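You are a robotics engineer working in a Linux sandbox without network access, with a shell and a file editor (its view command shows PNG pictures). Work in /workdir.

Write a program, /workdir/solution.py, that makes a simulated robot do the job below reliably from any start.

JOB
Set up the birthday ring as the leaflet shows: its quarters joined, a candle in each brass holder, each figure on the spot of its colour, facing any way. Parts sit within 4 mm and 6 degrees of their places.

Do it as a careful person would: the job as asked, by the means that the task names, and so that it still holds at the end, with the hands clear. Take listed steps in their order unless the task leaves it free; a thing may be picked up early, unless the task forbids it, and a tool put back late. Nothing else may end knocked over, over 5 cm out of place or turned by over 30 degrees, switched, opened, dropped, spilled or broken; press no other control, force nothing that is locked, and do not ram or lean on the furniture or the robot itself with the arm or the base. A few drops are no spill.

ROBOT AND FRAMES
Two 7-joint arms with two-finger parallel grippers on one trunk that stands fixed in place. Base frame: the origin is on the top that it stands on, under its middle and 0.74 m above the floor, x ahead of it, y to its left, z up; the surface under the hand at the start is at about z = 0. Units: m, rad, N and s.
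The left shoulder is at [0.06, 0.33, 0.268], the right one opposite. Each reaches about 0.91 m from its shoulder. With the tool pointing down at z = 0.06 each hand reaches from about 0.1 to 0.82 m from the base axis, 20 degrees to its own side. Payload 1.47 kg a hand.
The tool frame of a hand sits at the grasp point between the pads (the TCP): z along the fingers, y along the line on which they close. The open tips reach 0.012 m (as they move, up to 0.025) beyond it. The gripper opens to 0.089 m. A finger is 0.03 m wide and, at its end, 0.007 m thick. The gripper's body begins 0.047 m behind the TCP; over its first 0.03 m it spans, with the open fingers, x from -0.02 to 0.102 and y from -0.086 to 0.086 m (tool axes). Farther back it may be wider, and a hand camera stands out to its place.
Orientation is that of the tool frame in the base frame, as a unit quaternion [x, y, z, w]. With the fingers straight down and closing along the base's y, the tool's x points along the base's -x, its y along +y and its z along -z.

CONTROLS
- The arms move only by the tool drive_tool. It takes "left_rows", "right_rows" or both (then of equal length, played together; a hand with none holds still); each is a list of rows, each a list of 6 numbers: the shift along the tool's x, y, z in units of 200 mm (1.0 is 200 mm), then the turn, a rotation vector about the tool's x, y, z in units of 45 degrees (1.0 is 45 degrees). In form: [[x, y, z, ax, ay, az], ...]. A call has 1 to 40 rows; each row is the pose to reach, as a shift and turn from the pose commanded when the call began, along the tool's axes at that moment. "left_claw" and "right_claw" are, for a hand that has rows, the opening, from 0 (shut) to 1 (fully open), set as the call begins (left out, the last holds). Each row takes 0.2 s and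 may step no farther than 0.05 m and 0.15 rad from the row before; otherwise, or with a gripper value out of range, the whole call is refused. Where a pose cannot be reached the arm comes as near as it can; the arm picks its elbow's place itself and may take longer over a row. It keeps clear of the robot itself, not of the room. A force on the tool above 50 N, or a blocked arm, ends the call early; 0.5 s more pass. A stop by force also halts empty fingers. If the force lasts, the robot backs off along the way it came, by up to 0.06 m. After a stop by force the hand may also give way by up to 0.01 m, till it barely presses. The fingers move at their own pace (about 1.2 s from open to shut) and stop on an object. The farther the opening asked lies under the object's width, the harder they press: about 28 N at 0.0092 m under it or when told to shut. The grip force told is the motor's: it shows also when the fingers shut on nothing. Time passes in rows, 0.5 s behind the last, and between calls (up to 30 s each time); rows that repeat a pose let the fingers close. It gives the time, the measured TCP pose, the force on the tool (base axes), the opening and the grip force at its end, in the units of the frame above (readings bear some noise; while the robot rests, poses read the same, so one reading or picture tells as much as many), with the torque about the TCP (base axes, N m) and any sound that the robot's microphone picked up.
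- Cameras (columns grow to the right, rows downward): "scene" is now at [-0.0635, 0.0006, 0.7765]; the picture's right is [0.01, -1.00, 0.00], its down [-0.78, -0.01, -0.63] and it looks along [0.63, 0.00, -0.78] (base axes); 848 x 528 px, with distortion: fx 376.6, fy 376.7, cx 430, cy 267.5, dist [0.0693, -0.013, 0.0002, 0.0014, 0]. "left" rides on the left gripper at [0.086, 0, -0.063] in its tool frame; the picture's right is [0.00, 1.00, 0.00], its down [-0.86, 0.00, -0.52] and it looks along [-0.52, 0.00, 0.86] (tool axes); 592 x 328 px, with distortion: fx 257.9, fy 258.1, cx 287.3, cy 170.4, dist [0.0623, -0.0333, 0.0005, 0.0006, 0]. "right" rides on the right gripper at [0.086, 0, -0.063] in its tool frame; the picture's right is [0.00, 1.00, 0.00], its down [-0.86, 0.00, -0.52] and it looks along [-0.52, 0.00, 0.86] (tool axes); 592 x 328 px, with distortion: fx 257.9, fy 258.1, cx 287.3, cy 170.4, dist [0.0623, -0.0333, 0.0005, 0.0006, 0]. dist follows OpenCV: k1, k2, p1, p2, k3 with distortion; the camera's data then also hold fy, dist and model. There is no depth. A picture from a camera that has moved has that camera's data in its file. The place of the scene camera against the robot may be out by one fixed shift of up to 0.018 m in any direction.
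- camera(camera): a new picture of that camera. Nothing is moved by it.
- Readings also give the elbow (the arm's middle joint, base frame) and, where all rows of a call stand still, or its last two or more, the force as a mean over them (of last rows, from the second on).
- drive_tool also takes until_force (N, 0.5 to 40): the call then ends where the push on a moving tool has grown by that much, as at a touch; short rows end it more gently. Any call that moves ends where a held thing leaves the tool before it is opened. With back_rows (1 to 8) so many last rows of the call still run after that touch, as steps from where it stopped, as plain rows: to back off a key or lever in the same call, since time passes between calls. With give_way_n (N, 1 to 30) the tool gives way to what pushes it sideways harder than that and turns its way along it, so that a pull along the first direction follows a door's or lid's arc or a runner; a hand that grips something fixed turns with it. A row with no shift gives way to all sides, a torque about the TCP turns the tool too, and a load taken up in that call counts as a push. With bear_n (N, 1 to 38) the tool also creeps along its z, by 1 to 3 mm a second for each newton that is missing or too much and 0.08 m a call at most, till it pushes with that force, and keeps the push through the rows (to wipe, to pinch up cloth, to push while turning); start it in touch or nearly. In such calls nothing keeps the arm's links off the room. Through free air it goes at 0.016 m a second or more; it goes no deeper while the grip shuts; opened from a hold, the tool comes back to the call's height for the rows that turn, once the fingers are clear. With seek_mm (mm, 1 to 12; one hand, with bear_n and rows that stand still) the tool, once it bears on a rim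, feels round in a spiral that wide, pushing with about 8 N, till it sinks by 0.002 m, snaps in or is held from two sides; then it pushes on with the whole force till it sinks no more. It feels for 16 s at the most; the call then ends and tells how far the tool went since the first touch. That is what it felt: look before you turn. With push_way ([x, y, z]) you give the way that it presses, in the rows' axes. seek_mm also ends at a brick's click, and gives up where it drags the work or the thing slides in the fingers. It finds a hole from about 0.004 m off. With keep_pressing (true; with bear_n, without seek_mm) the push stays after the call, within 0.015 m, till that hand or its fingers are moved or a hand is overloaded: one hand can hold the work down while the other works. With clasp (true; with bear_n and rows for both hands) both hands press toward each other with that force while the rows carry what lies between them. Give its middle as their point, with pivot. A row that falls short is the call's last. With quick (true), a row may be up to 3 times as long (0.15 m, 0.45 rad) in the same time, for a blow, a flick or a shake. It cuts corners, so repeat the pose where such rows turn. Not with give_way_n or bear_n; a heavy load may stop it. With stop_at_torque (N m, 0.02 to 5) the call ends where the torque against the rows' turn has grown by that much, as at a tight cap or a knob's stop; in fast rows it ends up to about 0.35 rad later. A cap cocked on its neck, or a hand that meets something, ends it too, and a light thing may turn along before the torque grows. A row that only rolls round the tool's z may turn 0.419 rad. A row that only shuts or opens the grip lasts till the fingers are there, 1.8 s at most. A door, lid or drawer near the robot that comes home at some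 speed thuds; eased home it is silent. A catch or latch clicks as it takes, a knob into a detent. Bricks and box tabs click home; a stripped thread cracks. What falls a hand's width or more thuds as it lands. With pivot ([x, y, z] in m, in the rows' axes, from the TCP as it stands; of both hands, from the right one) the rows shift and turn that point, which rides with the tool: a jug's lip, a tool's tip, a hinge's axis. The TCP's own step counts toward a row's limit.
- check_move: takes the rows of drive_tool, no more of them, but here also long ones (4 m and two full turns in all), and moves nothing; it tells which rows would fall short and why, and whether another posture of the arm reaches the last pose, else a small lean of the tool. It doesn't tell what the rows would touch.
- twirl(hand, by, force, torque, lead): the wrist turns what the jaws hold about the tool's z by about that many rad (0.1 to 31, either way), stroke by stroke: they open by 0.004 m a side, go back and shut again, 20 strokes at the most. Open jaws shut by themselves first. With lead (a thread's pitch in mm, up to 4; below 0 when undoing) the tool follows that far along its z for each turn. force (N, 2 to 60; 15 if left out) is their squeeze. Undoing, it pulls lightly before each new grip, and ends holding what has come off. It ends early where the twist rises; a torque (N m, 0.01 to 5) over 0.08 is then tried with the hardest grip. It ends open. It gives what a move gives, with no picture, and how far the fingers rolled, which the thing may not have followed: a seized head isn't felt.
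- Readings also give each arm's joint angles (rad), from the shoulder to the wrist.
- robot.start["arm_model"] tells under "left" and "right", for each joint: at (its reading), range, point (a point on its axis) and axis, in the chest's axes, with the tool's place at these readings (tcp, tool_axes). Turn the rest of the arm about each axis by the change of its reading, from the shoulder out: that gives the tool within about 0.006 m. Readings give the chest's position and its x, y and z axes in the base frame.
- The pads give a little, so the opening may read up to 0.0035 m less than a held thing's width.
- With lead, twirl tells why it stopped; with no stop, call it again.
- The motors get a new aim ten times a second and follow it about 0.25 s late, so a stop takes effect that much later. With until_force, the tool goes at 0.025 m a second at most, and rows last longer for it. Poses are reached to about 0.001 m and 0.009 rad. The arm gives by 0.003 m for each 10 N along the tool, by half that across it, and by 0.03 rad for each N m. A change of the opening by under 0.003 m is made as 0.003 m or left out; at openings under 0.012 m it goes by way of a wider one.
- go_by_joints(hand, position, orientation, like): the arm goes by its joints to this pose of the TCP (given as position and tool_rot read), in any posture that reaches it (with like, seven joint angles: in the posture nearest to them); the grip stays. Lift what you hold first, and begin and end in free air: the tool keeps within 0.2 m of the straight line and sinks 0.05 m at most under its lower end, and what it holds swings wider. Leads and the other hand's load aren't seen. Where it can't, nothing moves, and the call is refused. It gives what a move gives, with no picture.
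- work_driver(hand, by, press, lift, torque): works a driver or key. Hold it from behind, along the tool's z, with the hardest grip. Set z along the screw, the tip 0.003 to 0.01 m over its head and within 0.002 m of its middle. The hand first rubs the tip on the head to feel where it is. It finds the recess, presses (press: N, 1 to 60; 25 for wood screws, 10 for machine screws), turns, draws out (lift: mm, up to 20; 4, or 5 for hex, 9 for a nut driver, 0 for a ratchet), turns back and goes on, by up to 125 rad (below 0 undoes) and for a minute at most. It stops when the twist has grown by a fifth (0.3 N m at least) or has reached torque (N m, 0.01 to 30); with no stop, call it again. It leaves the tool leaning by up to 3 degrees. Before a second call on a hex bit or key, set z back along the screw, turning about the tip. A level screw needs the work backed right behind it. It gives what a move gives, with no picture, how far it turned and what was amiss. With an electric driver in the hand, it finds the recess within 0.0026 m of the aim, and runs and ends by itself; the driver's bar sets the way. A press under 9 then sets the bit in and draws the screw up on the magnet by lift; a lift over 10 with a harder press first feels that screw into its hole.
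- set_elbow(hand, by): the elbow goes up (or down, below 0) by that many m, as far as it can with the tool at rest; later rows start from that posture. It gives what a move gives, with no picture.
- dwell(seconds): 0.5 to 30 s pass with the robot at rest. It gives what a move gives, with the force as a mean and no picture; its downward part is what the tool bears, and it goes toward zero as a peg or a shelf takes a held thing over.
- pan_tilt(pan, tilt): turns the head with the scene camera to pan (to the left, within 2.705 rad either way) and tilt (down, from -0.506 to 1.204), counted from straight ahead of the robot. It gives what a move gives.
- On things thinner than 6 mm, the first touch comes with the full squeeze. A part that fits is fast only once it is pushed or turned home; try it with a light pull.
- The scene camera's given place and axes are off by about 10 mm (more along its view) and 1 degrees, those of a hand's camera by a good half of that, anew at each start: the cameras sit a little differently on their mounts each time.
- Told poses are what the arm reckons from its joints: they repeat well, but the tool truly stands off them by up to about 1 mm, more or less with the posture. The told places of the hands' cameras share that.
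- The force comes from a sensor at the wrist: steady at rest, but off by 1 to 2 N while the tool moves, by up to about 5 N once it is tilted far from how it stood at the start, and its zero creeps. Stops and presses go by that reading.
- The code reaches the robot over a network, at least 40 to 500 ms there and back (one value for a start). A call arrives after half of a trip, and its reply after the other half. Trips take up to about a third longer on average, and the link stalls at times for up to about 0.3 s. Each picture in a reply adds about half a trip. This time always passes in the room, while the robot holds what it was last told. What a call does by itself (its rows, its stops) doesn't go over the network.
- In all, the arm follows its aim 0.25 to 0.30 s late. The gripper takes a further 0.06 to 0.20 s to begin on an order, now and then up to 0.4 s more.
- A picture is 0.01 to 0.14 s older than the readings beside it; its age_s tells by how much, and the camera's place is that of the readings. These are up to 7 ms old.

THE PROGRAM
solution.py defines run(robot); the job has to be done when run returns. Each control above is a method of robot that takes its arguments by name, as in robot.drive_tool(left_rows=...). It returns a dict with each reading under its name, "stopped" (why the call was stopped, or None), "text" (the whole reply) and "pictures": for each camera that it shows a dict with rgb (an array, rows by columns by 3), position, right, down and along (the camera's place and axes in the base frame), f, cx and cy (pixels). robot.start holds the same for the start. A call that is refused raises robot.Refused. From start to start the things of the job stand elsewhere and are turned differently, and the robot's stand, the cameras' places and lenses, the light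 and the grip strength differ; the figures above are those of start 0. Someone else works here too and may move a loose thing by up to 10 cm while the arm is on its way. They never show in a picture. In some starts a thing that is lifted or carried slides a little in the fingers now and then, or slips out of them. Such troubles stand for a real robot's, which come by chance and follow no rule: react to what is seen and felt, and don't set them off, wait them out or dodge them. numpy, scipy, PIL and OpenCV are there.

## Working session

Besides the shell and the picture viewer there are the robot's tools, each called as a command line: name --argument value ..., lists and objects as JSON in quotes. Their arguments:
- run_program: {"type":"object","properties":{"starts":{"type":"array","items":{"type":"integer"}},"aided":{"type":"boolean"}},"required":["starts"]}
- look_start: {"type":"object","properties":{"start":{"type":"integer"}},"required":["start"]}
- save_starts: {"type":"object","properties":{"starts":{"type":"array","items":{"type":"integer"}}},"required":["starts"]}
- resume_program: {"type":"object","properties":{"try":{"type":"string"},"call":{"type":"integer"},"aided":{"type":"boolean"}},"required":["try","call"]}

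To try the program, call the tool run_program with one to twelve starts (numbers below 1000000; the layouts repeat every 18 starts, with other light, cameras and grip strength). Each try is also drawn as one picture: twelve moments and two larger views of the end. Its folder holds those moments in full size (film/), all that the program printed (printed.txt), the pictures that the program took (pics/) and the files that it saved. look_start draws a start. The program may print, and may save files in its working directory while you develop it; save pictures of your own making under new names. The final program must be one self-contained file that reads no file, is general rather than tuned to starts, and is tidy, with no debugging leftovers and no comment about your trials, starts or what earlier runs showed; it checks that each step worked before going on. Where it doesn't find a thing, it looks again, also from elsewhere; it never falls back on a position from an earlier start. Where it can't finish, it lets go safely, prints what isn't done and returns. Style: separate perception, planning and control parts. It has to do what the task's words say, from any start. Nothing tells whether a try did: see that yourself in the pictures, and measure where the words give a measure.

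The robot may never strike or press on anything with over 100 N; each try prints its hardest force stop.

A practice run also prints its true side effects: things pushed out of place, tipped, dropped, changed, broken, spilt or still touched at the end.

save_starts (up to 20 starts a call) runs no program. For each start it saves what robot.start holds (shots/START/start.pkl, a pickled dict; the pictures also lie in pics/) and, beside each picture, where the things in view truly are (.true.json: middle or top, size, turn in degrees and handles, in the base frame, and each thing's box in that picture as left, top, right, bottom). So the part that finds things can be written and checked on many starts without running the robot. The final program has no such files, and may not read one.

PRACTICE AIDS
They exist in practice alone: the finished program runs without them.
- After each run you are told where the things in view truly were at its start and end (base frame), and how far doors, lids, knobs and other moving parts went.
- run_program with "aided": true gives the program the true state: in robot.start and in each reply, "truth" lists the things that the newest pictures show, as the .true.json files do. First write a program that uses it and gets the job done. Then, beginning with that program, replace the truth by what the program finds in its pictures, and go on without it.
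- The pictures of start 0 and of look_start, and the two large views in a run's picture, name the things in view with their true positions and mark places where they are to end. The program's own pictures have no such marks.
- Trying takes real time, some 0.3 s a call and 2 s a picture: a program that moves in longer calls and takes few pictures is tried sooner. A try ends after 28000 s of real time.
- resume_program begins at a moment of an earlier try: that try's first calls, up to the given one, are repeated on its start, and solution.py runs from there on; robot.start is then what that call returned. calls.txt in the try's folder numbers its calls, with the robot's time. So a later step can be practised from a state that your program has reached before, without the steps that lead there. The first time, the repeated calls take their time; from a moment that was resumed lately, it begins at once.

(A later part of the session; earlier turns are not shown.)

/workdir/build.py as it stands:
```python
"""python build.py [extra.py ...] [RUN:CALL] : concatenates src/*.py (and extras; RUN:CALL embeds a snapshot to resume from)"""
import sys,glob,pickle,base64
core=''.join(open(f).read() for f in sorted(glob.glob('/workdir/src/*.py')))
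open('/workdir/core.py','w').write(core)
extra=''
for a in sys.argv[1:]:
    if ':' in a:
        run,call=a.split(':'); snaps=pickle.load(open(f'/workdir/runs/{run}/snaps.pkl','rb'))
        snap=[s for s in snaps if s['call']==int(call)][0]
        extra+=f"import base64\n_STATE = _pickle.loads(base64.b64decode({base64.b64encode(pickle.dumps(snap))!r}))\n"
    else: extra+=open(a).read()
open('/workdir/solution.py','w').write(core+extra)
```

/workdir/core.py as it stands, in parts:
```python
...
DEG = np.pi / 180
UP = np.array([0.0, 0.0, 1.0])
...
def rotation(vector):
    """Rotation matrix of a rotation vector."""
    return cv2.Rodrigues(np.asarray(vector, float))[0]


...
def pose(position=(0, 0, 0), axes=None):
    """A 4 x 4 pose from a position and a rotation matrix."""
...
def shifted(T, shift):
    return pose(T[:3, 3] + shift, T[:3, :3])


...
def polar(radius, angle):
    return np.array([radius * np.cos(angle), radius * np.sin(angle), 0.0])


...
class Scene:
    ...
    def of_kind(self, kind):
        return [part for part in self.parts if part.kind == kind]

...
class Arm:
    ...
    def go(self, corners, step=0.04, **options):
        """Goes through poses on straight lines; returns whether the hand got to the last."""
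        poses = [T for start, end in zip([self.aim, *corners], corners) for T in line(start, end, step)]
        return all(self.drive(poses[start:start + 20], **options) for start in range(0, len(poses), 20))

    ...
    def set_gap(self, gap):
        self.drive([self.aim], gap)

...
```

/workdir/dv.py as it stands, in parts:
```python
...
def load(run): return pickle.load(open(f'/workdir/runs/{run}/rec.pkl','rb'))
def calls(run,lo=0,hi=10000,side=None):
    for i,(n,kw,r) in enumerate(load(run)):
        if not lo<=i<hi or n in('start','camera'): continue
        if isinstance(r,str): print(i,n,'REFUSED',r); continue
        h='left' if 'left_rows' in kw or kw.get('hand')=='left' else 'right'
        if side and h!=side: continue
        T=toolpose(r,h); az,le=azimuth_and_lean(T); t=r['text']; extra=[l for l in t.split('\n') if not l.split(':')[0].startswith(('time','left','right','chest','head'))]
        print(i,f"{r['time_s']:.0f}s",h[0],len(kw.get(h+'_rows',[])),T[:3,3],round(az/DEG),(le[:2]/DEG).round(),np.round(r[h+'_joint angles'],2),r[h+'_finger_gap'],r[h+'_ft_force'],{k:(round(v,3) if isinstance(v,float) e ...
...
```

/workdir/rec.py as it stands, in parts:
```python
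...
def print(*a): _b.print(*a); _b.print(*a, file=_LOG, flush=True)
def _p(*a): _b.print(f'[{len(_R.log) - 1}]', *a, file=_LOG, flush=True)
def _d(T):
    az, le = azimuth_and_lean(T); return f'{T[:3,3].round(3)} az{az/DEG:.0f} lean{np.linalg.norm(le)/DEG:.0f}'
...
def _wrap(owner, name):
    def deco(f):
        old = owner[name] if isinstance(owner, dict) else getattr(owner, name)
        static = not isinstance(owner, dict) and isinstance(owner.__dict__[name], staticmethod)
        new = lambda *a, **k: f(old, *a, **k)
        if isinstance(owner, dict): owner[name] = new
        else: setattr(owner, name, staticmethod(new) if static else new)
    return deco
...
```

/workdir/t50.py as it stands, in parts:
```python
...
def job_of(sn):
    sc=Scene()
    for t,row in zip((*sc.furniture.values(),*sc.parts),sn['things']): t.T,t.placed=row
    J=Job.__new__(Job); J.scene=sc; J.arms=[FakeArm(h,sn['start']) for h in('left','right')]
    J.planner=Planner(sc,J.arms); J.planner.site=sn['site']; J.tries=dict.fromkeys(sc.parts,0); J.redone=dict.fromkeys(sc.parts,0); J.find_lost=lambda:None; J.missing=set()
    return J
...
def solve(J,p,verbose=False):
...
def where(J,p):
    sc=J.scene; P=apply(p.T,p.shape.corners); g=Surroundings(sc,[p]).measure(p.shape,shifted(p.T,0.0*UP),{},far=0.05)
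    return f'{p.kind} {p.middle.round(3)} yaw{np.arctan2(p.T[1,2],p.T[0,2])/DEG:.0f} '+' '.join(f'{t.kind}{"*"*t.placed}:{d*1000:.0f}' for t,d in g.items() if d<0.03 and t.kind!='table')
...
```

```bash
cd /workdir && grep -v "sweep\|held\|press\|lower" runs/035_start108/log.txt | cut -c1-200
```

```text
[386] MOVE candle l c0.0 (g0.0 p0.0 r0.0) w12 [0.437 0.246 0.071] az-17 lean0 -> [0.446 0.097 0.088] az-30 lean0 FINAL t=714
[391]     refit candle (-0.1 0.0 -0.0)(-0.2 -0.4 0.0) 0.88
[393]     refit candle (-0.8 0.2 0.0)(0.3 0.7 -0.0) 0.87
[399] DROP candle [0.437 0.246 0.169] az-17 lean1
[400]     !! heard: thud
Trouble: the candle slipped out of the fingers.
[414]     refit candle (0.0 0.4 0.5)(0.1 -0.3 -0.0) 0.87
[414]     refit candle (-0.3 0.2 0.3)(0.2 0.0 0.0) 0.85
[414] FIND 4 views 1s candle:0.88@[0.436 0.246 0.05 ]/0
[414] MOVE candle l c0.1 (g0.0 p0.0 r0.0) w12 [0.436 0.246 0.072] az17 lean0 -> [0.446 0.097 0.088] az-30 lean0 FINAL t=754
[418]     refit candle (-0.1 -0.2 -0.0)(-0.0 0.0 -0.0) 0.86
[420]     refit candle (-0.2 0.1 -0.0)(-0.1 0.4 0.0) 0.85
[429]     refit holder (-0.0 0.1 -0.0)(0.3 0.0 -0.0) 0.87
[434]     refit candle (-0.3 0.3 -0.0)(-0.3 -0.3 0.0) 0.80
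[434]     misfit (0.8 -0.0 0.4)
[434] MOVE candle l c0.0 (g0.0 p0.0 r0.0) w12 [0.435 0.185 0.072] az-28 lean0 -> [0.597 0.057 0.088] az-29 lean0 FINAL t=790
[436]     refit candle (-0.0 -0.2 -0.0)(-0.2 -0.4 0.0) 0.85
[438]     refit candle (-0.4 0.1 -0.0)(0.2 0.4 -0.0) 0.84
[444] DROP candle [0.458 0.165 0.169] az-28 lean0
[445]     !! heard: thud
Trouble: the candle slipped out of the fingers.
[459]     refit red (0.1 -0.4 0.1)(-0.4 -0.0 0.1) 0.90
[459]     refit star (1.3 -0.7 1.5)(0.1 0.6 0.1) 0.81
[459]     refit candle (0.7 -0.4 0.9)(0.1 -0.2 0.0) 0.82
[459] FIND 4 views 1s candle:0.88@[0.458 0.165 0.064]/0
[459] MOVE candle l c0.0 (g0.0 p0.0 r0.0) w12 [0.458 0.166 0.086] az-22 lean0 -> [0.597 0.057 0.087] az-29 lean0 FINAL t=823
[463]     refit candle (-0.4 0.4 -0.0)(0.3 0.6 -0.0) 0.89
[465]     refit candle (0.6 -0.2 -0.0)(-0.1 -0.4 -0.0) 0.87
[475]     refit holder (-0.0 0.1 -0.0)(-0.4 0.8 0.0) 0.78
[480]     refit candle (-0.1 0.0 -0.0)(0.2 -0.6 0.0) 0.74
[480]     misfit (1.0 -0.0 0.5)
[480] MOVE candle l c0.0 (g0.0 p0.0 r0.0) w12 [0.439 0.308 0.072] az-5 lean0 -> [ 0.406 -0.054  0.088] az-45 lean0 FINAL t=862
[484]     refit candle (-0.2 -0.0 -0.0)(-0.2 -0.2 -0.0) 0.86
[486]     refit candle (-0.4 0.3 0.0)(0.2 0.7 -0.0) 0.86
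[492] DROP candle [0.439 0.309 0.169] az-6 lean1
Trouble: the candle slipped out of the fingers.
[507] FIND 4 views 1s candle:0.87@[0.439 0.309 0.05 ]/0
[507] MOVE candle l c0.1 (g0.0 p0.0 r0.0) w12 [0.439 0.309 0.072] az19 lean0 -> [ 0.406 -0.054  0.088] az-45 lean0 FINAL t=899
[511]     refit candle (0.1 0.1 -0.0)(0.3 -0.1 -0.0) 0.85
[513]     refit candle (-0.3 -0.0 -0.0)(-0.3 0.3 0.0) 0.84
[525]     refit holder (-0.5 0.8 -0.0)(0.2 0.1 -0.0) 0.67
[530]     refit candle (-0.7 0.3 0.0)(0.5 0.1 -0.0) 0.56
[530]     misfit (0.7 0.0 0.3)
[530] MOVE candle l c0.0 (g0.0 p0.0 r0.0) w12 [0.665 0.362 0.073] az-2 lean0 -> [ 0.558 -0.094  0.088] az-45 lean0 FINAL t=939
[534]     refit candle (-0.0 -0.1 -0.0)(-0.0 -0.2 -0.0) 0.79
[536]     refit candle (0.5 0.1 -0.0)(0.1 0.1 0.0) 0.83
[542] DROP candle [0.628 0.201 0.17 ] az-2 lean0
[543]     !! heard: thud
Trouble: the candle slipped out of the fingers.
[557] FIND 4 views 0s candle:0.88@[0.626 0.202 0.064]/0
[557] MOVE candle l c0.0 (g0.0 p0.0 r0.0) w12 [0.626 0.202 0.086] az-8 lean0 -> [ 0.558 -0.094  0.088] az-45 lean0 FINAL t=978
[561]     refit candle (-0.1 -0.1 -0.0)(0.0 0.1 -0.0) 0.86
[563]     refit candle (0.4 -0.1 -0.0)(0.0 0.1 -0.0) 0.86
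[572]     refit holder (0.0 0.3 -0.0)(0.2 0.1 -0.0) 0.87
[577]     refit candle (-0.1 0.6 -0.0)(-0.3 -0.5 0.0) 0.81
[577]     misfit (0.6 -0.0 0.6)
[577] INSPECT
[594]     refit blue (-0.2 0.5 -0.0)(0.2 -0.1 0.0) 0.89
[594]     refit red (-0.3 0.2 0.2)(0.5 0.3 0.1) 0.91
[594]     refit green (0.1 -0.1 0.4)(-0.2 0.1 -0.0) 0.87
[594]     refit yellow (0.1 -0.2 0.6)(0.3 -0.2 -0.1) 0.71
[594]     refit star (-0.3 0.4 -0.1)(-0.8 -0.6 -0.1) 0.74
[594]     refit boat (-0.0 -0.2 1.3)(0.0 -0.1 -0.8) 0.75
[594]     refit tree (0.7 -0.5 1.2)(0.0 0.4 -0.6) 0.83
[594]     refit lighthouse (0.7 0.5 1.6)(0.0 -0.2 0.9) 0.64
[594]     refit house (0.1 -0.4 0.5)(-1.0 0.2 0.4) 0.78
[594]     refit four (1.1 -0.6 0.7)(-1.0 -0.5 0.7) 0.79
[594]     refit heart (0.7 -0.8 1.6)(-1.0 -0.5 -0.4) 0.80
[594]     refit fish (-1.0 0.2 0.8)(-0.4 -0.1 -0.4) 0.82
[594]     refit candle (-0.7 0.8 -0.5)(-0.5 -0.4 -0.0) 0.80
[594]     refit candle (0.0 0.1 1.5)(-0.4 0.5 -0.0) 0.75
[594]     refit candle (0.8 -0.7 0.1)(-0.7 0.1 0.0) 0.72
[594]     refit candle (-0.3 0.0 0.6)(0.5 0.4 -0.0) 0.80
[594]     ring blue(1.4 -0.2 0.5) red(0.9 -0.0 0.5) gree(1.4 0.5 0.3) yell(0.9 0.7 0.5) star(0.5 1.3 0.3) boat(0.5 1.4 0.2) tree(0.1 1.3 0.4) ligh(0.7 1.8 0.5) hous(0.5 0.6 0.5) four(0.4 0.8 1.1) hear
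The birthday ring is set up.
598 calls, 55 pictures, 404s real, cpu 16s
```

View /workdir/runs/035_start108/film.png

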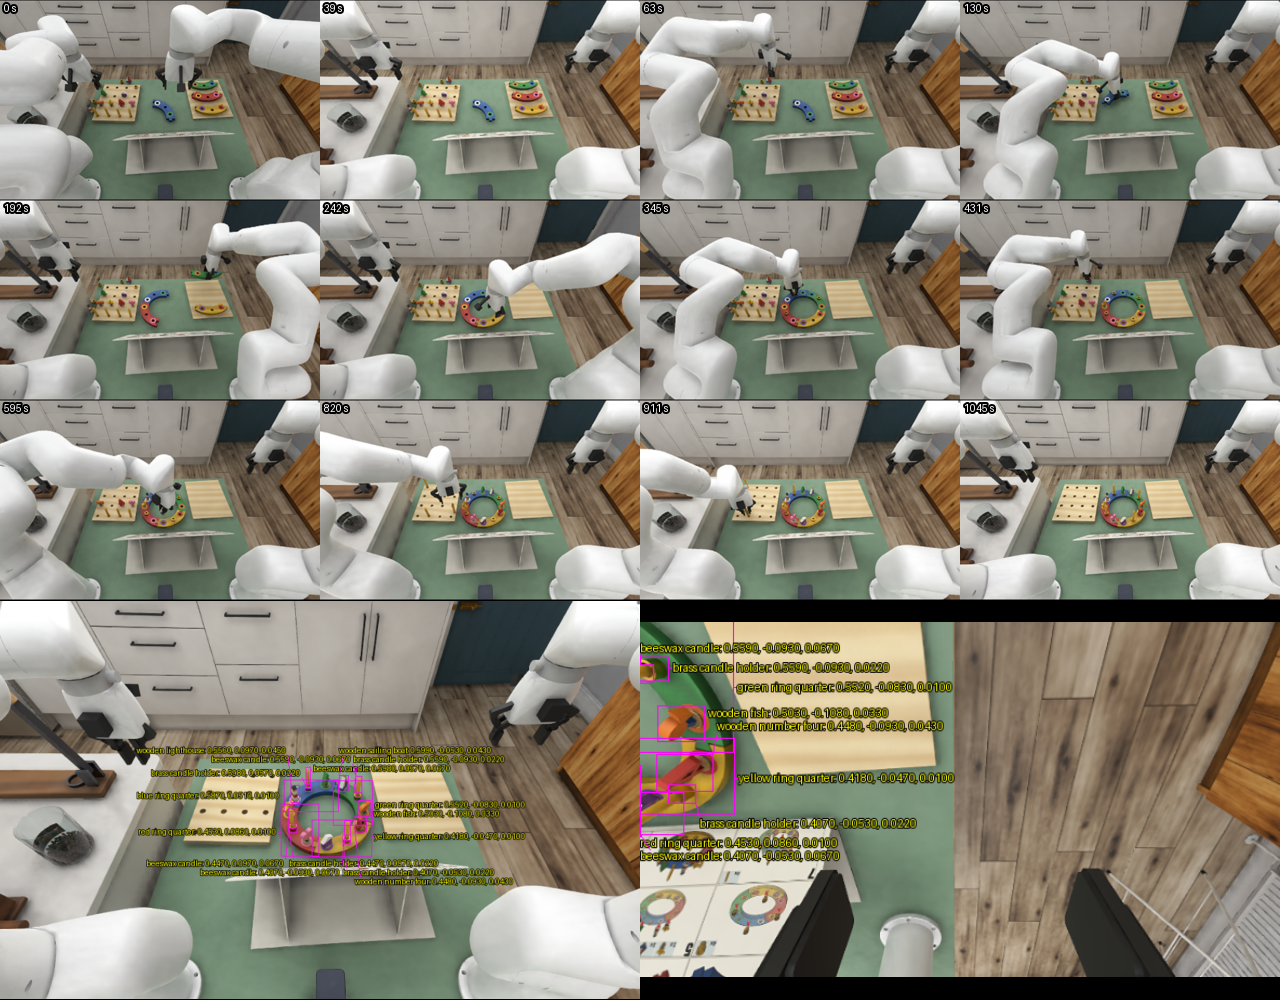

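```bash
cd /workdir && cat > x_slip.py <<'E'
_DROPPED={}
@_wrap(Handler,'put')
def _(old,self,arm,seat,release):
    part=arm.load
    if seat.final and part not in _DROPPED and _WANTED(part):
        n=len(_DROPPED); _DROPPED[part]=1; frac=(0.1,0,0.25,0.15)[n%4]
        T=shifted(arm.aim,(release.way[-1]-arm.aim)[:3,3]*(frac,frac,0)+0.001*UP)
        arm.go([pose(T[:3,3],rotation(polar(14*DEG,(90,-20,200,-100)[n%4]*DEG))@T[:3,:3])])
        _p('DROP',part.kind,_d(arm.T))
        arm.set_gap(arm.grasp.width+0.006); arm.set_gap(0)
    return old(self,arm,seat,release)
_WANTED=lambda part: part.kind=='candle'
E
python build.py rec.py x_slip.py 026_start108:383
```

```text
(no output)
```

resume_program --try "026_start108" --call 383

```text
start 108: the program ran to its end; ended at 1262 s after 234 calls; force stops 0; side effects: none; picture: runs/036_start108/film.png
truly, at the start (base frame, m): blue ring quarter middle [0.49, -0.002, 0.01], turned -138.0 degrees; green ring quarter middle [0.677, -0.265, 0.019], turned 94.0 degrees; yellow ring quarter middle [0.482, -0.277, 0.019], turned 94.0 degrees; red ring quarter middle [0.579, -0.271, 0.019], turned 94.0 degrees; brass candle holder middle [0.657, 0.177, 0.021], turned 88.0 degrees; beeswax candle middle [0.435, 0.185, 0.05], turned 88.0 degrees; brass candle holder middle [0.714, 0.277, 0.015], turned -156.0 degrees; beeswax candle middle [0.438, 0.247, 0.05], turned 88.0 degrees; brass candle holder middle [0.544, 0.416, 0.015], turned 75.0 degrees; beeswax candle middle [0.44, 0.309, 0.05], turned 88.0 degrees; brass candle holder middle [0.686, 0.417, 0.015], turned -70.0 degrees; beeswax candle middle [0.442, 0.371, 0.05], turned 88.0 degrees; wooden number four middle [0.512, 0.244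, 0.042], turned 88.0 degrees; wooden sailing boat middle [0.711, 0.228, 0.036], turned 83.0 degrees; wooden fish middle [0.516, 0.368, 0.032], turned 88.0 degrees; wooden lighthouse middle [0.478, 0.415, 0.038], turned -149.0 degrees
truly, at the end (base frame, m): blue ring quarter middle [0.587, 0.051, 0.01], turned -59.0 degrees; green ring quarter middle [0.553, -0.083, 0.01], turned -150.0 degrees; yellow ring quarter middle [0.418, -0.047, 0.01], turned 120.0 degrees; red ring quarter middle [0.453, 0.086, 0.01], turned 30.0 degrees; brass candle holder middle [0.598, 0.057, 0.022], turned 129.0 degrees; beeswax candle middle [0.329, 0.198, 0.006], turned 31.0 degrees; brass candle holder middle [0.447, 0.097, 0.022], turned 154.0 degrees; beeswax candle middle [0.598, 0.057, 0.067], turned -175.0 degrees; brass candle holder middle [0.407, -0.053, 0.022], turned 113.0 degrees; beeswax candle middle [0.347, 0.205, 0.006], turned 44.0 degrees; brass candle holder middle [0.559, -0.094, 0.022], turned -127.0 degrees; beeswax candle middle [0.446, 0.097, 0.067], turned 12.0 degrees; wooden number four middle [0.448, -0.093, 0.043], turned 135.0 degrees; wooden sailing boat middle [0.599, -0.053, 0.043], turned 150.0 degrees; wooden fish middle [0.503, -0.108, 0.033], turned 135.0 degrees; wooden lighthouse middle [0.556, 0.097, 0.045], turned 30.0 degrees
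Trouble: the candle slipped out of the fingers.
Trouble: the candle slipped out of the fingers.
Trouble: the candle slipped out of the fingers.
Trouble: the candle slipped out of the fingers.
Not in place: candle, candle.
618 calls, 57 pictures, 1026s real, cpu 334s
```

```bash
cd /workdir && grep -v "sweep" runs/036_start108/log.txt | cut -c1-200 | head -120
```

```text
[386] MOVE candle l c0.0 (g0.0 p0.0 r0.0) w12 [0.437 0.246 0.071] az-17 lean0 -> [0.446 0.097 0.088] az-30 lean0 FINAL t=714
[391]     refit candle (-0.4 0.3 0.0)(0.0 -0.1 -0.0) 0.89
[393]     refit candle (-0.4 0.1 -0.0)(-0.0 0.2 0.0) 0.87
[397]     held (-0.3 -0.3 -0.1)(-0.2 0.0 0.0) 0.80
[399] DROP candle [0.438 0.231 0.169] az-17 lean14
Trouble: the candle slipped out of the fingers.
[414]     refit candle (-0.1 0.5 0.4)(0.2 -0.3 -0.0) 0.84
[414]     refit candle (-0.3 0.4 0.7)(0.2 0.1 -0.0) 0.84
[414] FIND 4 views 1s candle:0.88@[0.463 0.2   0.025]/90
[414] MOVE candle l c0.0 (g0.0 p0.0 r0.0) w12 [0.435 0.185 0.072] az-28 lean0 -> [0.446 0.097 0.088] az-30 lean0 FINAL t=753
[418]     refit candle (-0.2 -0.4 -0.0)(-0.3 -0.2 -0.0) 0.87
[420]     refit candle (0.2 0.2 -0.0)(0.3 0.4 0.0) 0.84
[424]     held (-0.3 -0.1 -0.1)(0.2 0.1 0.0) 0.78
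[426] DROP candle [0.436 0.184 0.169] az-28 lean14
[427]     !! heard: thud
Trouble: the candle slipped out of the fingers.
[441]     refit red (-0.2 0.1 -0.0)(-0.3 -0.0 0.0) 0.93
[441]     refit star (1.2 -0.6 1.7)(-0.0 0.7 -0.0) 0.82
[441]     refit holder (0.7 -0.3 1.2)(-1.0 -0.8 0.0) 0.82
[441]     refit candle (-0.1 -0.1 0.4)(0.1 0.1 -0.0) 0.86
[441] FIND 4 views 0s candle:0.82@[0.329 0.197 0.007]/90
[441] MOVE candle l c0.0 (g0.0 p0.0 r0.0) w12 [0.439 0.308 0.072] az-5 lean0 -> [0.446 0.097 0.088] az-30 lean0 FINAL t=802
[445]     refit candle (0.4 -0.0 -0.0)(-0.0 -0.3 -0.0) 0.85
[447]     refit candle (-0.5 -0.1 0.0)(-0.0 0.5 0.0) 0.84
[451]     held (-0.3 -0.2 -0.1)(-0.1 0.0 0.0) 0.80
[453] DROP candle [0.441 0.256 0.169] az-5 lean14
[454]     !! heard: thud
Trouble: the candle slipped out of the fingers.
[468]     refit candle (0.0 0.2 0.0)(0.1 0.1 -0.0) 0.86
[468] FIND 4 views 0s candle:0.80@[0.347 0.205 0.007]/91
[468] MOVE candle l c0.0 (g0.0 p0.0 r0.0) w12 [0.665 0.362 0.073] az-2 lean0 -> [0.446 0.097 0.088] az-30 lean0 FINAL t=859
[473]     refit candle (0.2 -0.2 -0.0)(-0.0 -0.1 -0.0) 0.81
[475]     refit candle (0.3 -0.0 -0.0)(0.0 0.1 0.0) 0.85
[479]     held (-0.2 0.1 -0.0)(-0.1 -0.0 0.0) 0.80
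[481] DROP candle [0.633 0.321 0.171] az-2 lean14
Trouble: the candle slipped out of the fingers.
[496] FIND 4 views 0s candle:0.88@[0.596 0.333 0.025]/90
[496] MOVE candle l c6.7 (g2.1 p1.2 r0.0) w12 [0.578 0.337 0.05 ] az-15 lean40 -> [0.601 0.343 0.069] az-62 lean50 tilt0 t=925
[503]     refit candle (-0.3 0.0 -0.3)(-0.4 -1.5 -0.1) 0.85
[505]     refit candle (-0.2 0.2 -0.5)(-0.1 -0.3 0.0) 0.89
[509]     held (-0.1 -0.2 -0.3)(-0.3 -0.3 0.4) 0.74
[518]     held (1.7 -0.0 -0.6)(0.2 0.6 -0.2) 0.64
[520]     press give_way_n (12.7 -0.0 -16.4) 0.3deg F(-0.5 -0.5 5.8)
[520]     lower 0.8 of 14 gap 0.0117 off (-0.6 0.1)
[523]     refit candle (1.6 -1.7 -0.1)(-0.3 0.4 0.0) 0.84
[523] MOVE candle l c0.1 (g0.0 p0.0 r0.0) w12 [0.591 0.363 0.073] az-2 lean1 -> [0.446 0.097 0.088] az-30 lean0 FINAL t=992
[527]     refit candle (-0.5 3.9 -0.0)(0.1 -0.9 -0.0) 0.87
[528]     misfit (306.4 -14.7 0.3)
[528] MOVE candle l c0.1 (g0.0 p0.1 r0.0) w12 [0.59  0.367 0.073] az-2 lean0 -> [0.446 0.097 0.088] az-30 lean0 FINAL t=1015
[530]     refit candle (-0.0 0.0 -0.0)(-0.0 -0.2 -0.0) 0.86
[532]     refit candle (0.1 -0.2 -0.0)(0.1 0.4 0.0) 0.85
[536]     held (-0.1 0.0 0.0)(-0.1 -0.1 0.0) 0.79
[541]     held (-1.8 -0.1 -0.2)(0.5 -0.5 -0.0) 0.77
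[541]     refit holder (-0.1 0.2 -0.0)(0.2 0.1 -0.0) 0.87
[543]     press give_way_n (0.3 0.6 -15.1) 0.3deg F(0.6 -0.2 4.2)
[543]     lower 1.7 of 14 gap 0.012 off (0.8 0.3)
[546]     refit candle (-1.0 0.6 0.0)(-0.7 -0.0 -0.0) 0.81
[546]     misfit (0.6 0.0 0.6)
[546] MOVE candle r c8.0 (g2.1 p1.1 r0.0) w12 [0.476 0.188 0.05 ] az137 lean40 -> [0.512 0.281 0.069] az-92 lean50 tilt0 t=1066
[554]     refit candle (-0.1 -0.3 -0.1)(0.2 0.3 0.1) 0.88
[556]     refit candle (0.2 0.3 -0.3)(-0.1 -0.2 -0.1) 0.91
[560]     held (-0.2 0.2 -0.5)(0.3 -0.4 -0.3) 0.81
[566]     held (0.3 -0.2 -0.4)(-0.1 -0.2 0.4) 0.65
[568]     press give_way_n (14.1 -0.3 -18.5) 0.4deg F(-2.9 -1.4 4.7)
[568]     lower -0.2 of 14 gap 0.0117 off (-0.4 -1.6)
[571]     refit candle (-1.2 -3.7 -0.1)(0.4 -0.2 -0.0) 0.82
[571] MOVE candle l c0.8 (g0.0 p0.0 r0.0) w12 [0.514 0.302 0.073] az-2 lean1 -> [0.597 0.057 0.088] az-29 lean0 FINAL t=1134
[578]     refit candle (1.2 3.5 -0.0)(-1.1 -0.3 -0.0) 0.83
[579]     misfit (262.0 -14.8 0.5)
[579] MOVE candle l c0.0 (g0.0 p0.0 r0.0) w12 [0.515 0.306 0.073] az-2 lean0 -> [0.597 0.057 0.088] az-29 lean0 FINAL t=1144
[581]     refit candle (-0.1 -0.0 -0.0)(0.1 -0.0 0.0) 0.84
[583]     refit candle (0.5 0.0 -0.0)(-0.0 0.2 -0.0) 0.85
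[587]     held (-0.3 -0.0 -0.1)(0.0 0.1 0.0) 0.79
[593]     held (-0.9 -0.1 -0.1)(0.3 -0.2 -0.0) 0.75
[593]     refit holder (-0.2 0.0 -0.0)(-0.3 0.2 0.0) 0.76
[595]     press give_way_n (-0.0 0.2 -15.2) 0.3deg F(0.3 -0.3 5.2)
[595]     lower 2.0 of 14 gap 0.0117 off (0.3 0.3)
[598]     refit candle (-0.2 0.4 -0.0)(0.2 -0.2 0.0) 0.73
[598]     misfit (0.4 -0.0 0.4)
[598] INSPECT
[614]     refit blue (0.2 -0.2 0.3)(0.2 -0.3 0.2) 0.90
[614]     refit red (-0.4 0.1 0.0)(0.4 0.2 0.0) 0.92
[614]     refit green (0.1 -0.1 0.3)(-0.2 0.2 -0.0) 0.87
[614]     refit yellow (0.5 -0.1 0.9)(0.1 -0.2 0.2) 0.72
[614]     refit star (-0.1 0.2 -0.2)(-0.4 -0.4 0.4) 0.73
[614]     refit boat (-0.2 -0.2 1.5)(-0.0 -0.0 -0.6) 0.76
[614]     refit tree (0.8 -0.3 1.3)(-0.2 0.5 -0.4) 0.82
[614]     refit lighthouse (0.7 0.6 1.4)(-0.3 0.1 1.2) 0.64
[614]     refit house (0.1 -0.4 0.9)(-0.7 0.4 0.6) 0.78
[614]     refit four (1.0 -0.8 0.6)(-0.9 -0.3 -0.1) 0.79
[614]     refit heart (0.8 -0.8 1.7)(-0.8 -0.5 -0.5) 0.79
[614]     refit fish (-1.0 0.2 0.8)(-0.3 0.1 -0.5) 0.83
[614]     refit holder (0.5 -0.2 1.6)(0.0 -0.0 -0.0) 0.78
[614]     refit holder (-0.5 0.5 1.1)(-0.0 0.7 0.0) 0.62
[614]     refit candle (0.2 0.2 1.2)(-0.3 0.5 -0.0) 0.75
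[614]     refit candle (0.0 0.6 0.7)(0.2 -0.5 0.0) 0.79
[614]     ring blue(1.3 0.0 0.4) red(0.7 -0.0 0.4) gree(1.3 0.6 0.3) yell(0.7 0.6 0.5) star(0.4 1.5 0.4) boat(0.6 1.5 0.1) tree(0.1 1.3 0.3) ligh(1.0 1.5 0.1) hous(0.4 1.0 0.5) four(0.2 0.7 1.0) hear(
Not in place: candle, candle.
618 calls, 57 pictures, 1026s real, cpu 334s
```

View /workdir/runs/036_start108/film.png

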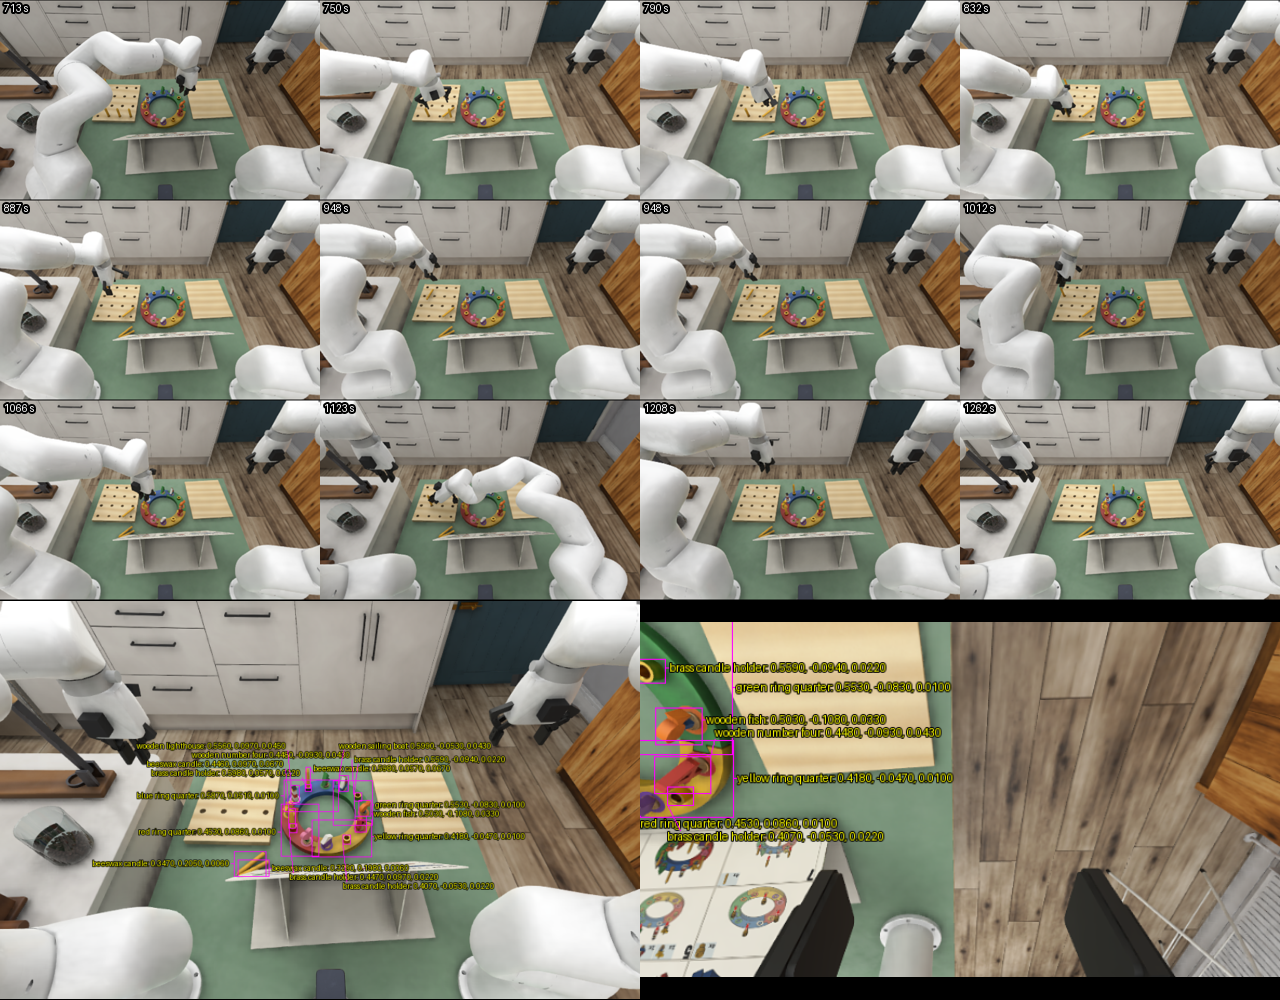

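```bash
cd /workdir && cat > t53.py <<'E'
from t50 import *
sn=pickle.load(open('runs/036_start108/snaps.pkl','rb'))[-1]
for keep in (0,1):
    J=job_of(sn); sc=J.scene
    lying=[p for p in sc.of_kind('candle') if not p.upright]
    print([where(J,p) for p in lying])
    p=lying[keep]; lying[1-keep].T=None
    t=time.time(); print(solve(J,p,True)[0],round(time.time()-t))
E
python build.py && python t53.py | cut -c1-220
```

```text
['candle [0.329 0.197 0.007] yaw121 candle:-1 leaflet:2', 'candle [0.347 0.205 0.007] yaw135 candle:-1 leaflet:15 peg board:24']
     candle     r c11.4 (g2.0 p0.7 r0.1) w12 [0.313 0.224 0.03 ] az121 lean10 -> [0.522 0.022 0.03 ] az45 lean10 tilt90  out pick-roll0.65
     candle     l c7.0 (g2.1 p0.4 r0.0) w12 [0.509 0.009 0.032] az45 lean30 -> [0.633 0.239 0.064] az-2 lean60 tilt0H  out
     candle     l c0.8 (g0.0 p0.0 r0.0) w12 [0.659 0.238 0.073] az-2 lean0 -> [0.597 0.057 0.088] az-29 lean0 FINAL  out
True 9
['candle [0.329 0.197 0.007] yaw121 candle:-1 leaflet:2', 'candle [0.347 0.205 0.007] yaw135 candle:-1 leaflet:15 peg board:24']
     candle     l c9.8 (g1.3 p0.1 r0.1) w12 [0.351 0.201 0.029] az-45 lean1 -> [ 0.495 -0.005  0.027] az-135 lean0 tilt90  out
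     candle     l c7.0 (g2.1 p0.4 r0.0) w12 [0.509 0.009 0.032] az45 lean30 -> [0.633 0.239 0.064] az-2 lean60 tilt0H  out
     candle     l c0.8 (g0.0 p0.0 r0.0) w12 [0.659 0.238 0.073] az-2 lean0 -> [0.597 0.057 0.088] az-29 lean0 FINAL  out
True 8
```

```bash
cd /workdir && cp -r src bak/src15 && python - <<'E'
rows=[l.split() for l in open('runs/031_start138/calls.txt')]
s=''.join({'go_by_joints':'j','camera':'C','drive_tool':'d'}.get(r[3],'?') for r in rows)
import re
# split into moves at each travel
pos=0
for i in range(0,len(s),100): print(i+1,s[i:i+100])
t=[float(r[1]) for r in rows]
print([(i+1,round(t[i]-t[i-1],1),s[i]) for i in range(1,len(t)) if t[i]-t[i-1]>7])
E
ls runs/031_start138/film
```

```text
1 jjjjCjCjjjCjjCjjCjjCjjjCjjjCjjCjCjjCjjCjjCjjCjjjCjjCjjCjCjjjCjjCjjCjCjjCjjCjjCjjCjjCjCjjjdCdCdddCdjj
101 dCddddCjjjCdCdddCdjjjjCdCddddCjjjjjjdCdCdddCdjjjCdCddddCjjCdCdddCdjjjCdCdddCddddCjjjjjjdCdCdddCdjjdC
201 ddddCjjCdCdddCdjjjdCddddCjjjCdCdddCdjjdCddddCjjCdCdddCdjjjdCddddCjjjdCdCdddCdjjdCddddCjjjCdCdddCdjdC
301 ddddCjjCdCdddCdjjdCddddCjjjCdCdddCdjjdCddddCjjCdCdddCdjjdCddddCjjCdCdddCdjjdCddddCjjCdCdddCdjjjdCddd
401 dCjjjjCdCdddCdjjjdCddddCjjjjCdCdddCdjjjjjdCddddCjjjjCdCdddCdjjjdCddddCjjjCdCdddCdjdCddddCjjCdCdddCdj
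501 jjjdCddddCjjCdCdddCdjjjdCddddCjjjjjjdCjCjCjCjCjjj
[(87, 31.7, 'j')]
00_0s.png
01_38s.png
02_61s.png
03_94s.png
04_175s.png
05_220s.png
06_305s.png
07_383s.png
08_539s.png
09_744s.png
10_827s.png
11_965s.png
```

View /workdir/runs/031_start138/film.png

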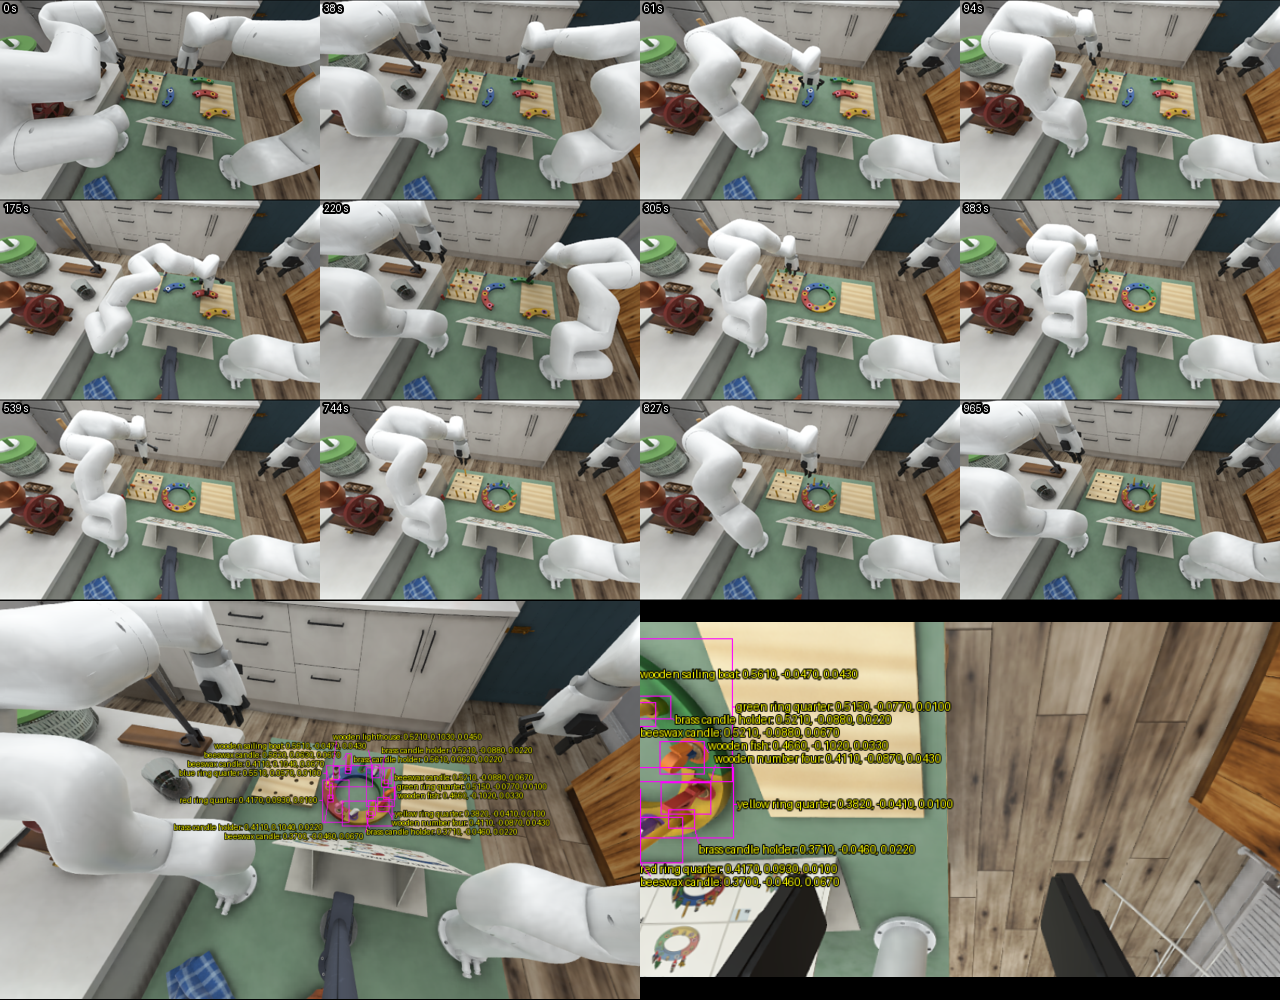

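```bash
cd /workdir && tail -22 runs/031_start138/calls.txt | tr '\n' ';' && cat > solution.py <<'E'
def run(robot):
    print(robot.start["text"]); print(robot.start["stopped"])
E
```

```text
528 932.1 s drive_tool;529 936.6 s drive_tool;530 936.7 s camera;531 938.1 s go_by_joints;532 940.1 s go_by_joints;533 941.3 s go_by_joints;534 943.8 s go_by_joints;535 945.5 s go_by_joints;536 947.2 s go_by_joints;537 948.7 s drive_tool;538 948.8 s camera;539 950.9 s go_by_joints;540 951.0 s camera;541 953.0 s go_by_joints;542 953.1 s camera;543 955.2 s go_by_joints;544 955.3 s camera;545 957.3 s go_by_joints;546 957.4 s camera;547 962.4 s go_by_joints;548 963.9 s go_by_joints;549 965.4 s go_by_joints;
```

resume_program --try "031_start138" --call 549

```text
start 138: the program ran to its end; ended at 965 s after 0 calls; force stops 0; side effects: none; picture: runs/037_start138/film.png
truly, at the start (base frame, m): blue ring quarter middle [0.45, 0.081, 0.01], turned 176.0 degrees; green ring quarter middle [0.662, -0.154, 0.019], turned -88.0 degrees; yellow ring quarter middle [0.372, -0.258, 0.019], turned -70.0 degrees; red ring quarter middle [0.524, -0.183, 0.019], turned -82.0 degrees; brass candle holder middle [0.665, 0.402, 0.015], turned 82.0 degrees; beeswax candle middle [0.399, 0.192, 0.05], turned 90.0 degrees; brass candle holder middle [0.621, 0.254, 0.021], turned 90.0 degrees; beeswax candle middle [0.399, 0.254, 0.05], turned 90.0 degrees; brass candle holder middle [0.621, 0.316, 0.021], turned 90.0 degrees; beeswax candle middle [0.399, 0.316, 0.05], turned 90.0 degrees; brass candle holder middle [0.621, 0.378, 0.021], turned 90.0 degrees; beeswax candle middle [0.399, 0.378, 0.05], turned 90.0 degrees; wooden number four middle [0.357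, 0.415, 0.036], turned -100.0 degrees; wooden sailing boat middle [0.664, 0.154, 0.036], turned 145.0 degrees; wooden fish middle [0.473, 0.378, 0.032], turned 90.0 degrees; wooden lighthouse middle [0.547, 0.316, 0.044], turned 90.0 degrees
truly, at the end (base frame, m): blue ring quarter middle [0.551, 0.057, 0.01], turned -60.0 degrees; green ring quarter middle [0.515, -0.077, 0.01], turned -150.0 degrees; yellow ring quarter middle [0.382, -0.041, 0.01], turned 120.0 degrees; red ring quarter middle [0.417, 0.093, 0.01], turned 30.0 degrees; brass candle holder middle [0.561, 0.062, 0.022], turned 83.0 degrees; beeswax candle middle [0.411, 0.104, 0.067], turned 79.0 degrees; brass candle holder middle [0.521, -0.088, 0.022], turned 56.0 degrees; beeswax candle middle [0.562, 0.063, 0.067], turned 69.0 degrees; brass candle holder middle [0.411, 0.104, 0.022], turned 57.0 degrees; beeswax candle middle [0.521, -0.088, 0.067], turned 49.0 degrees; brass candle holder middle [0.371, -0.046, 0.022], turned 101.0 degrees; beeswax candle middle [0.37, -0.046, 0.067], turned 75.0 degrees; wooden number four middle [0.411, -0.087, 0.043], turned -45.0 degrees; wooden sailing boat middle [0.561, -0.047, 0.043], turned 150.0 degrees; wooden fish middle [0.466, -0.102, 0.033], turned 135.0 degrees; wooden lighthouse middle [0.521, 0.103, 0.045], turned 150.0 degrees
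time_s: 965.4
left_position: [0.4404, 0.3976, 0.3186]
left_tool_rot: [1.0, -0.001, 0.0, 0.0]
left_ft_force: [-0.7, 0.5, 1.0]
left_moment: [-0.07, -0.11, 0.02]
left_finger_gap: 0.0218
left_grip_force: 0.1
left_joint angles: [-0.182, -0.314, 0.003, 2.1, 0.002, 1.356, -0.178]
left_elbow: [0.02, 0.322, 0.5629]
right_position: [0.4991, -0.4199, 0.2992]
right_tool_rot: [1.0, -0.002, 0.003, -0.002]
right_ft_force: [-0.1, -0.6, -1.4]
right_moment: [0.06, -0.02, -0.01]
right_finger_gap: 0.0883
right_grip_force: 0.0
right_joint angles: [-0.209, -0.106, 0.005, 1.955, 0.005, 1.29, -0.201]
right_elbow: [0.0799, -0.334, 0.565]
the right upper arm leant on something, up to 7 N
chest position: [0.0002, -0.0, 0.2678]
chest axes: [[1.0, -0.0001, 0.0], [0.0001, 1.0, 0.0], [0.0, 0.0, 1.0]]
head pan, tilt: [0.201, 0.979]
None
```

```bash
cd /workdir && python build.py
```

```text
(no output)
```

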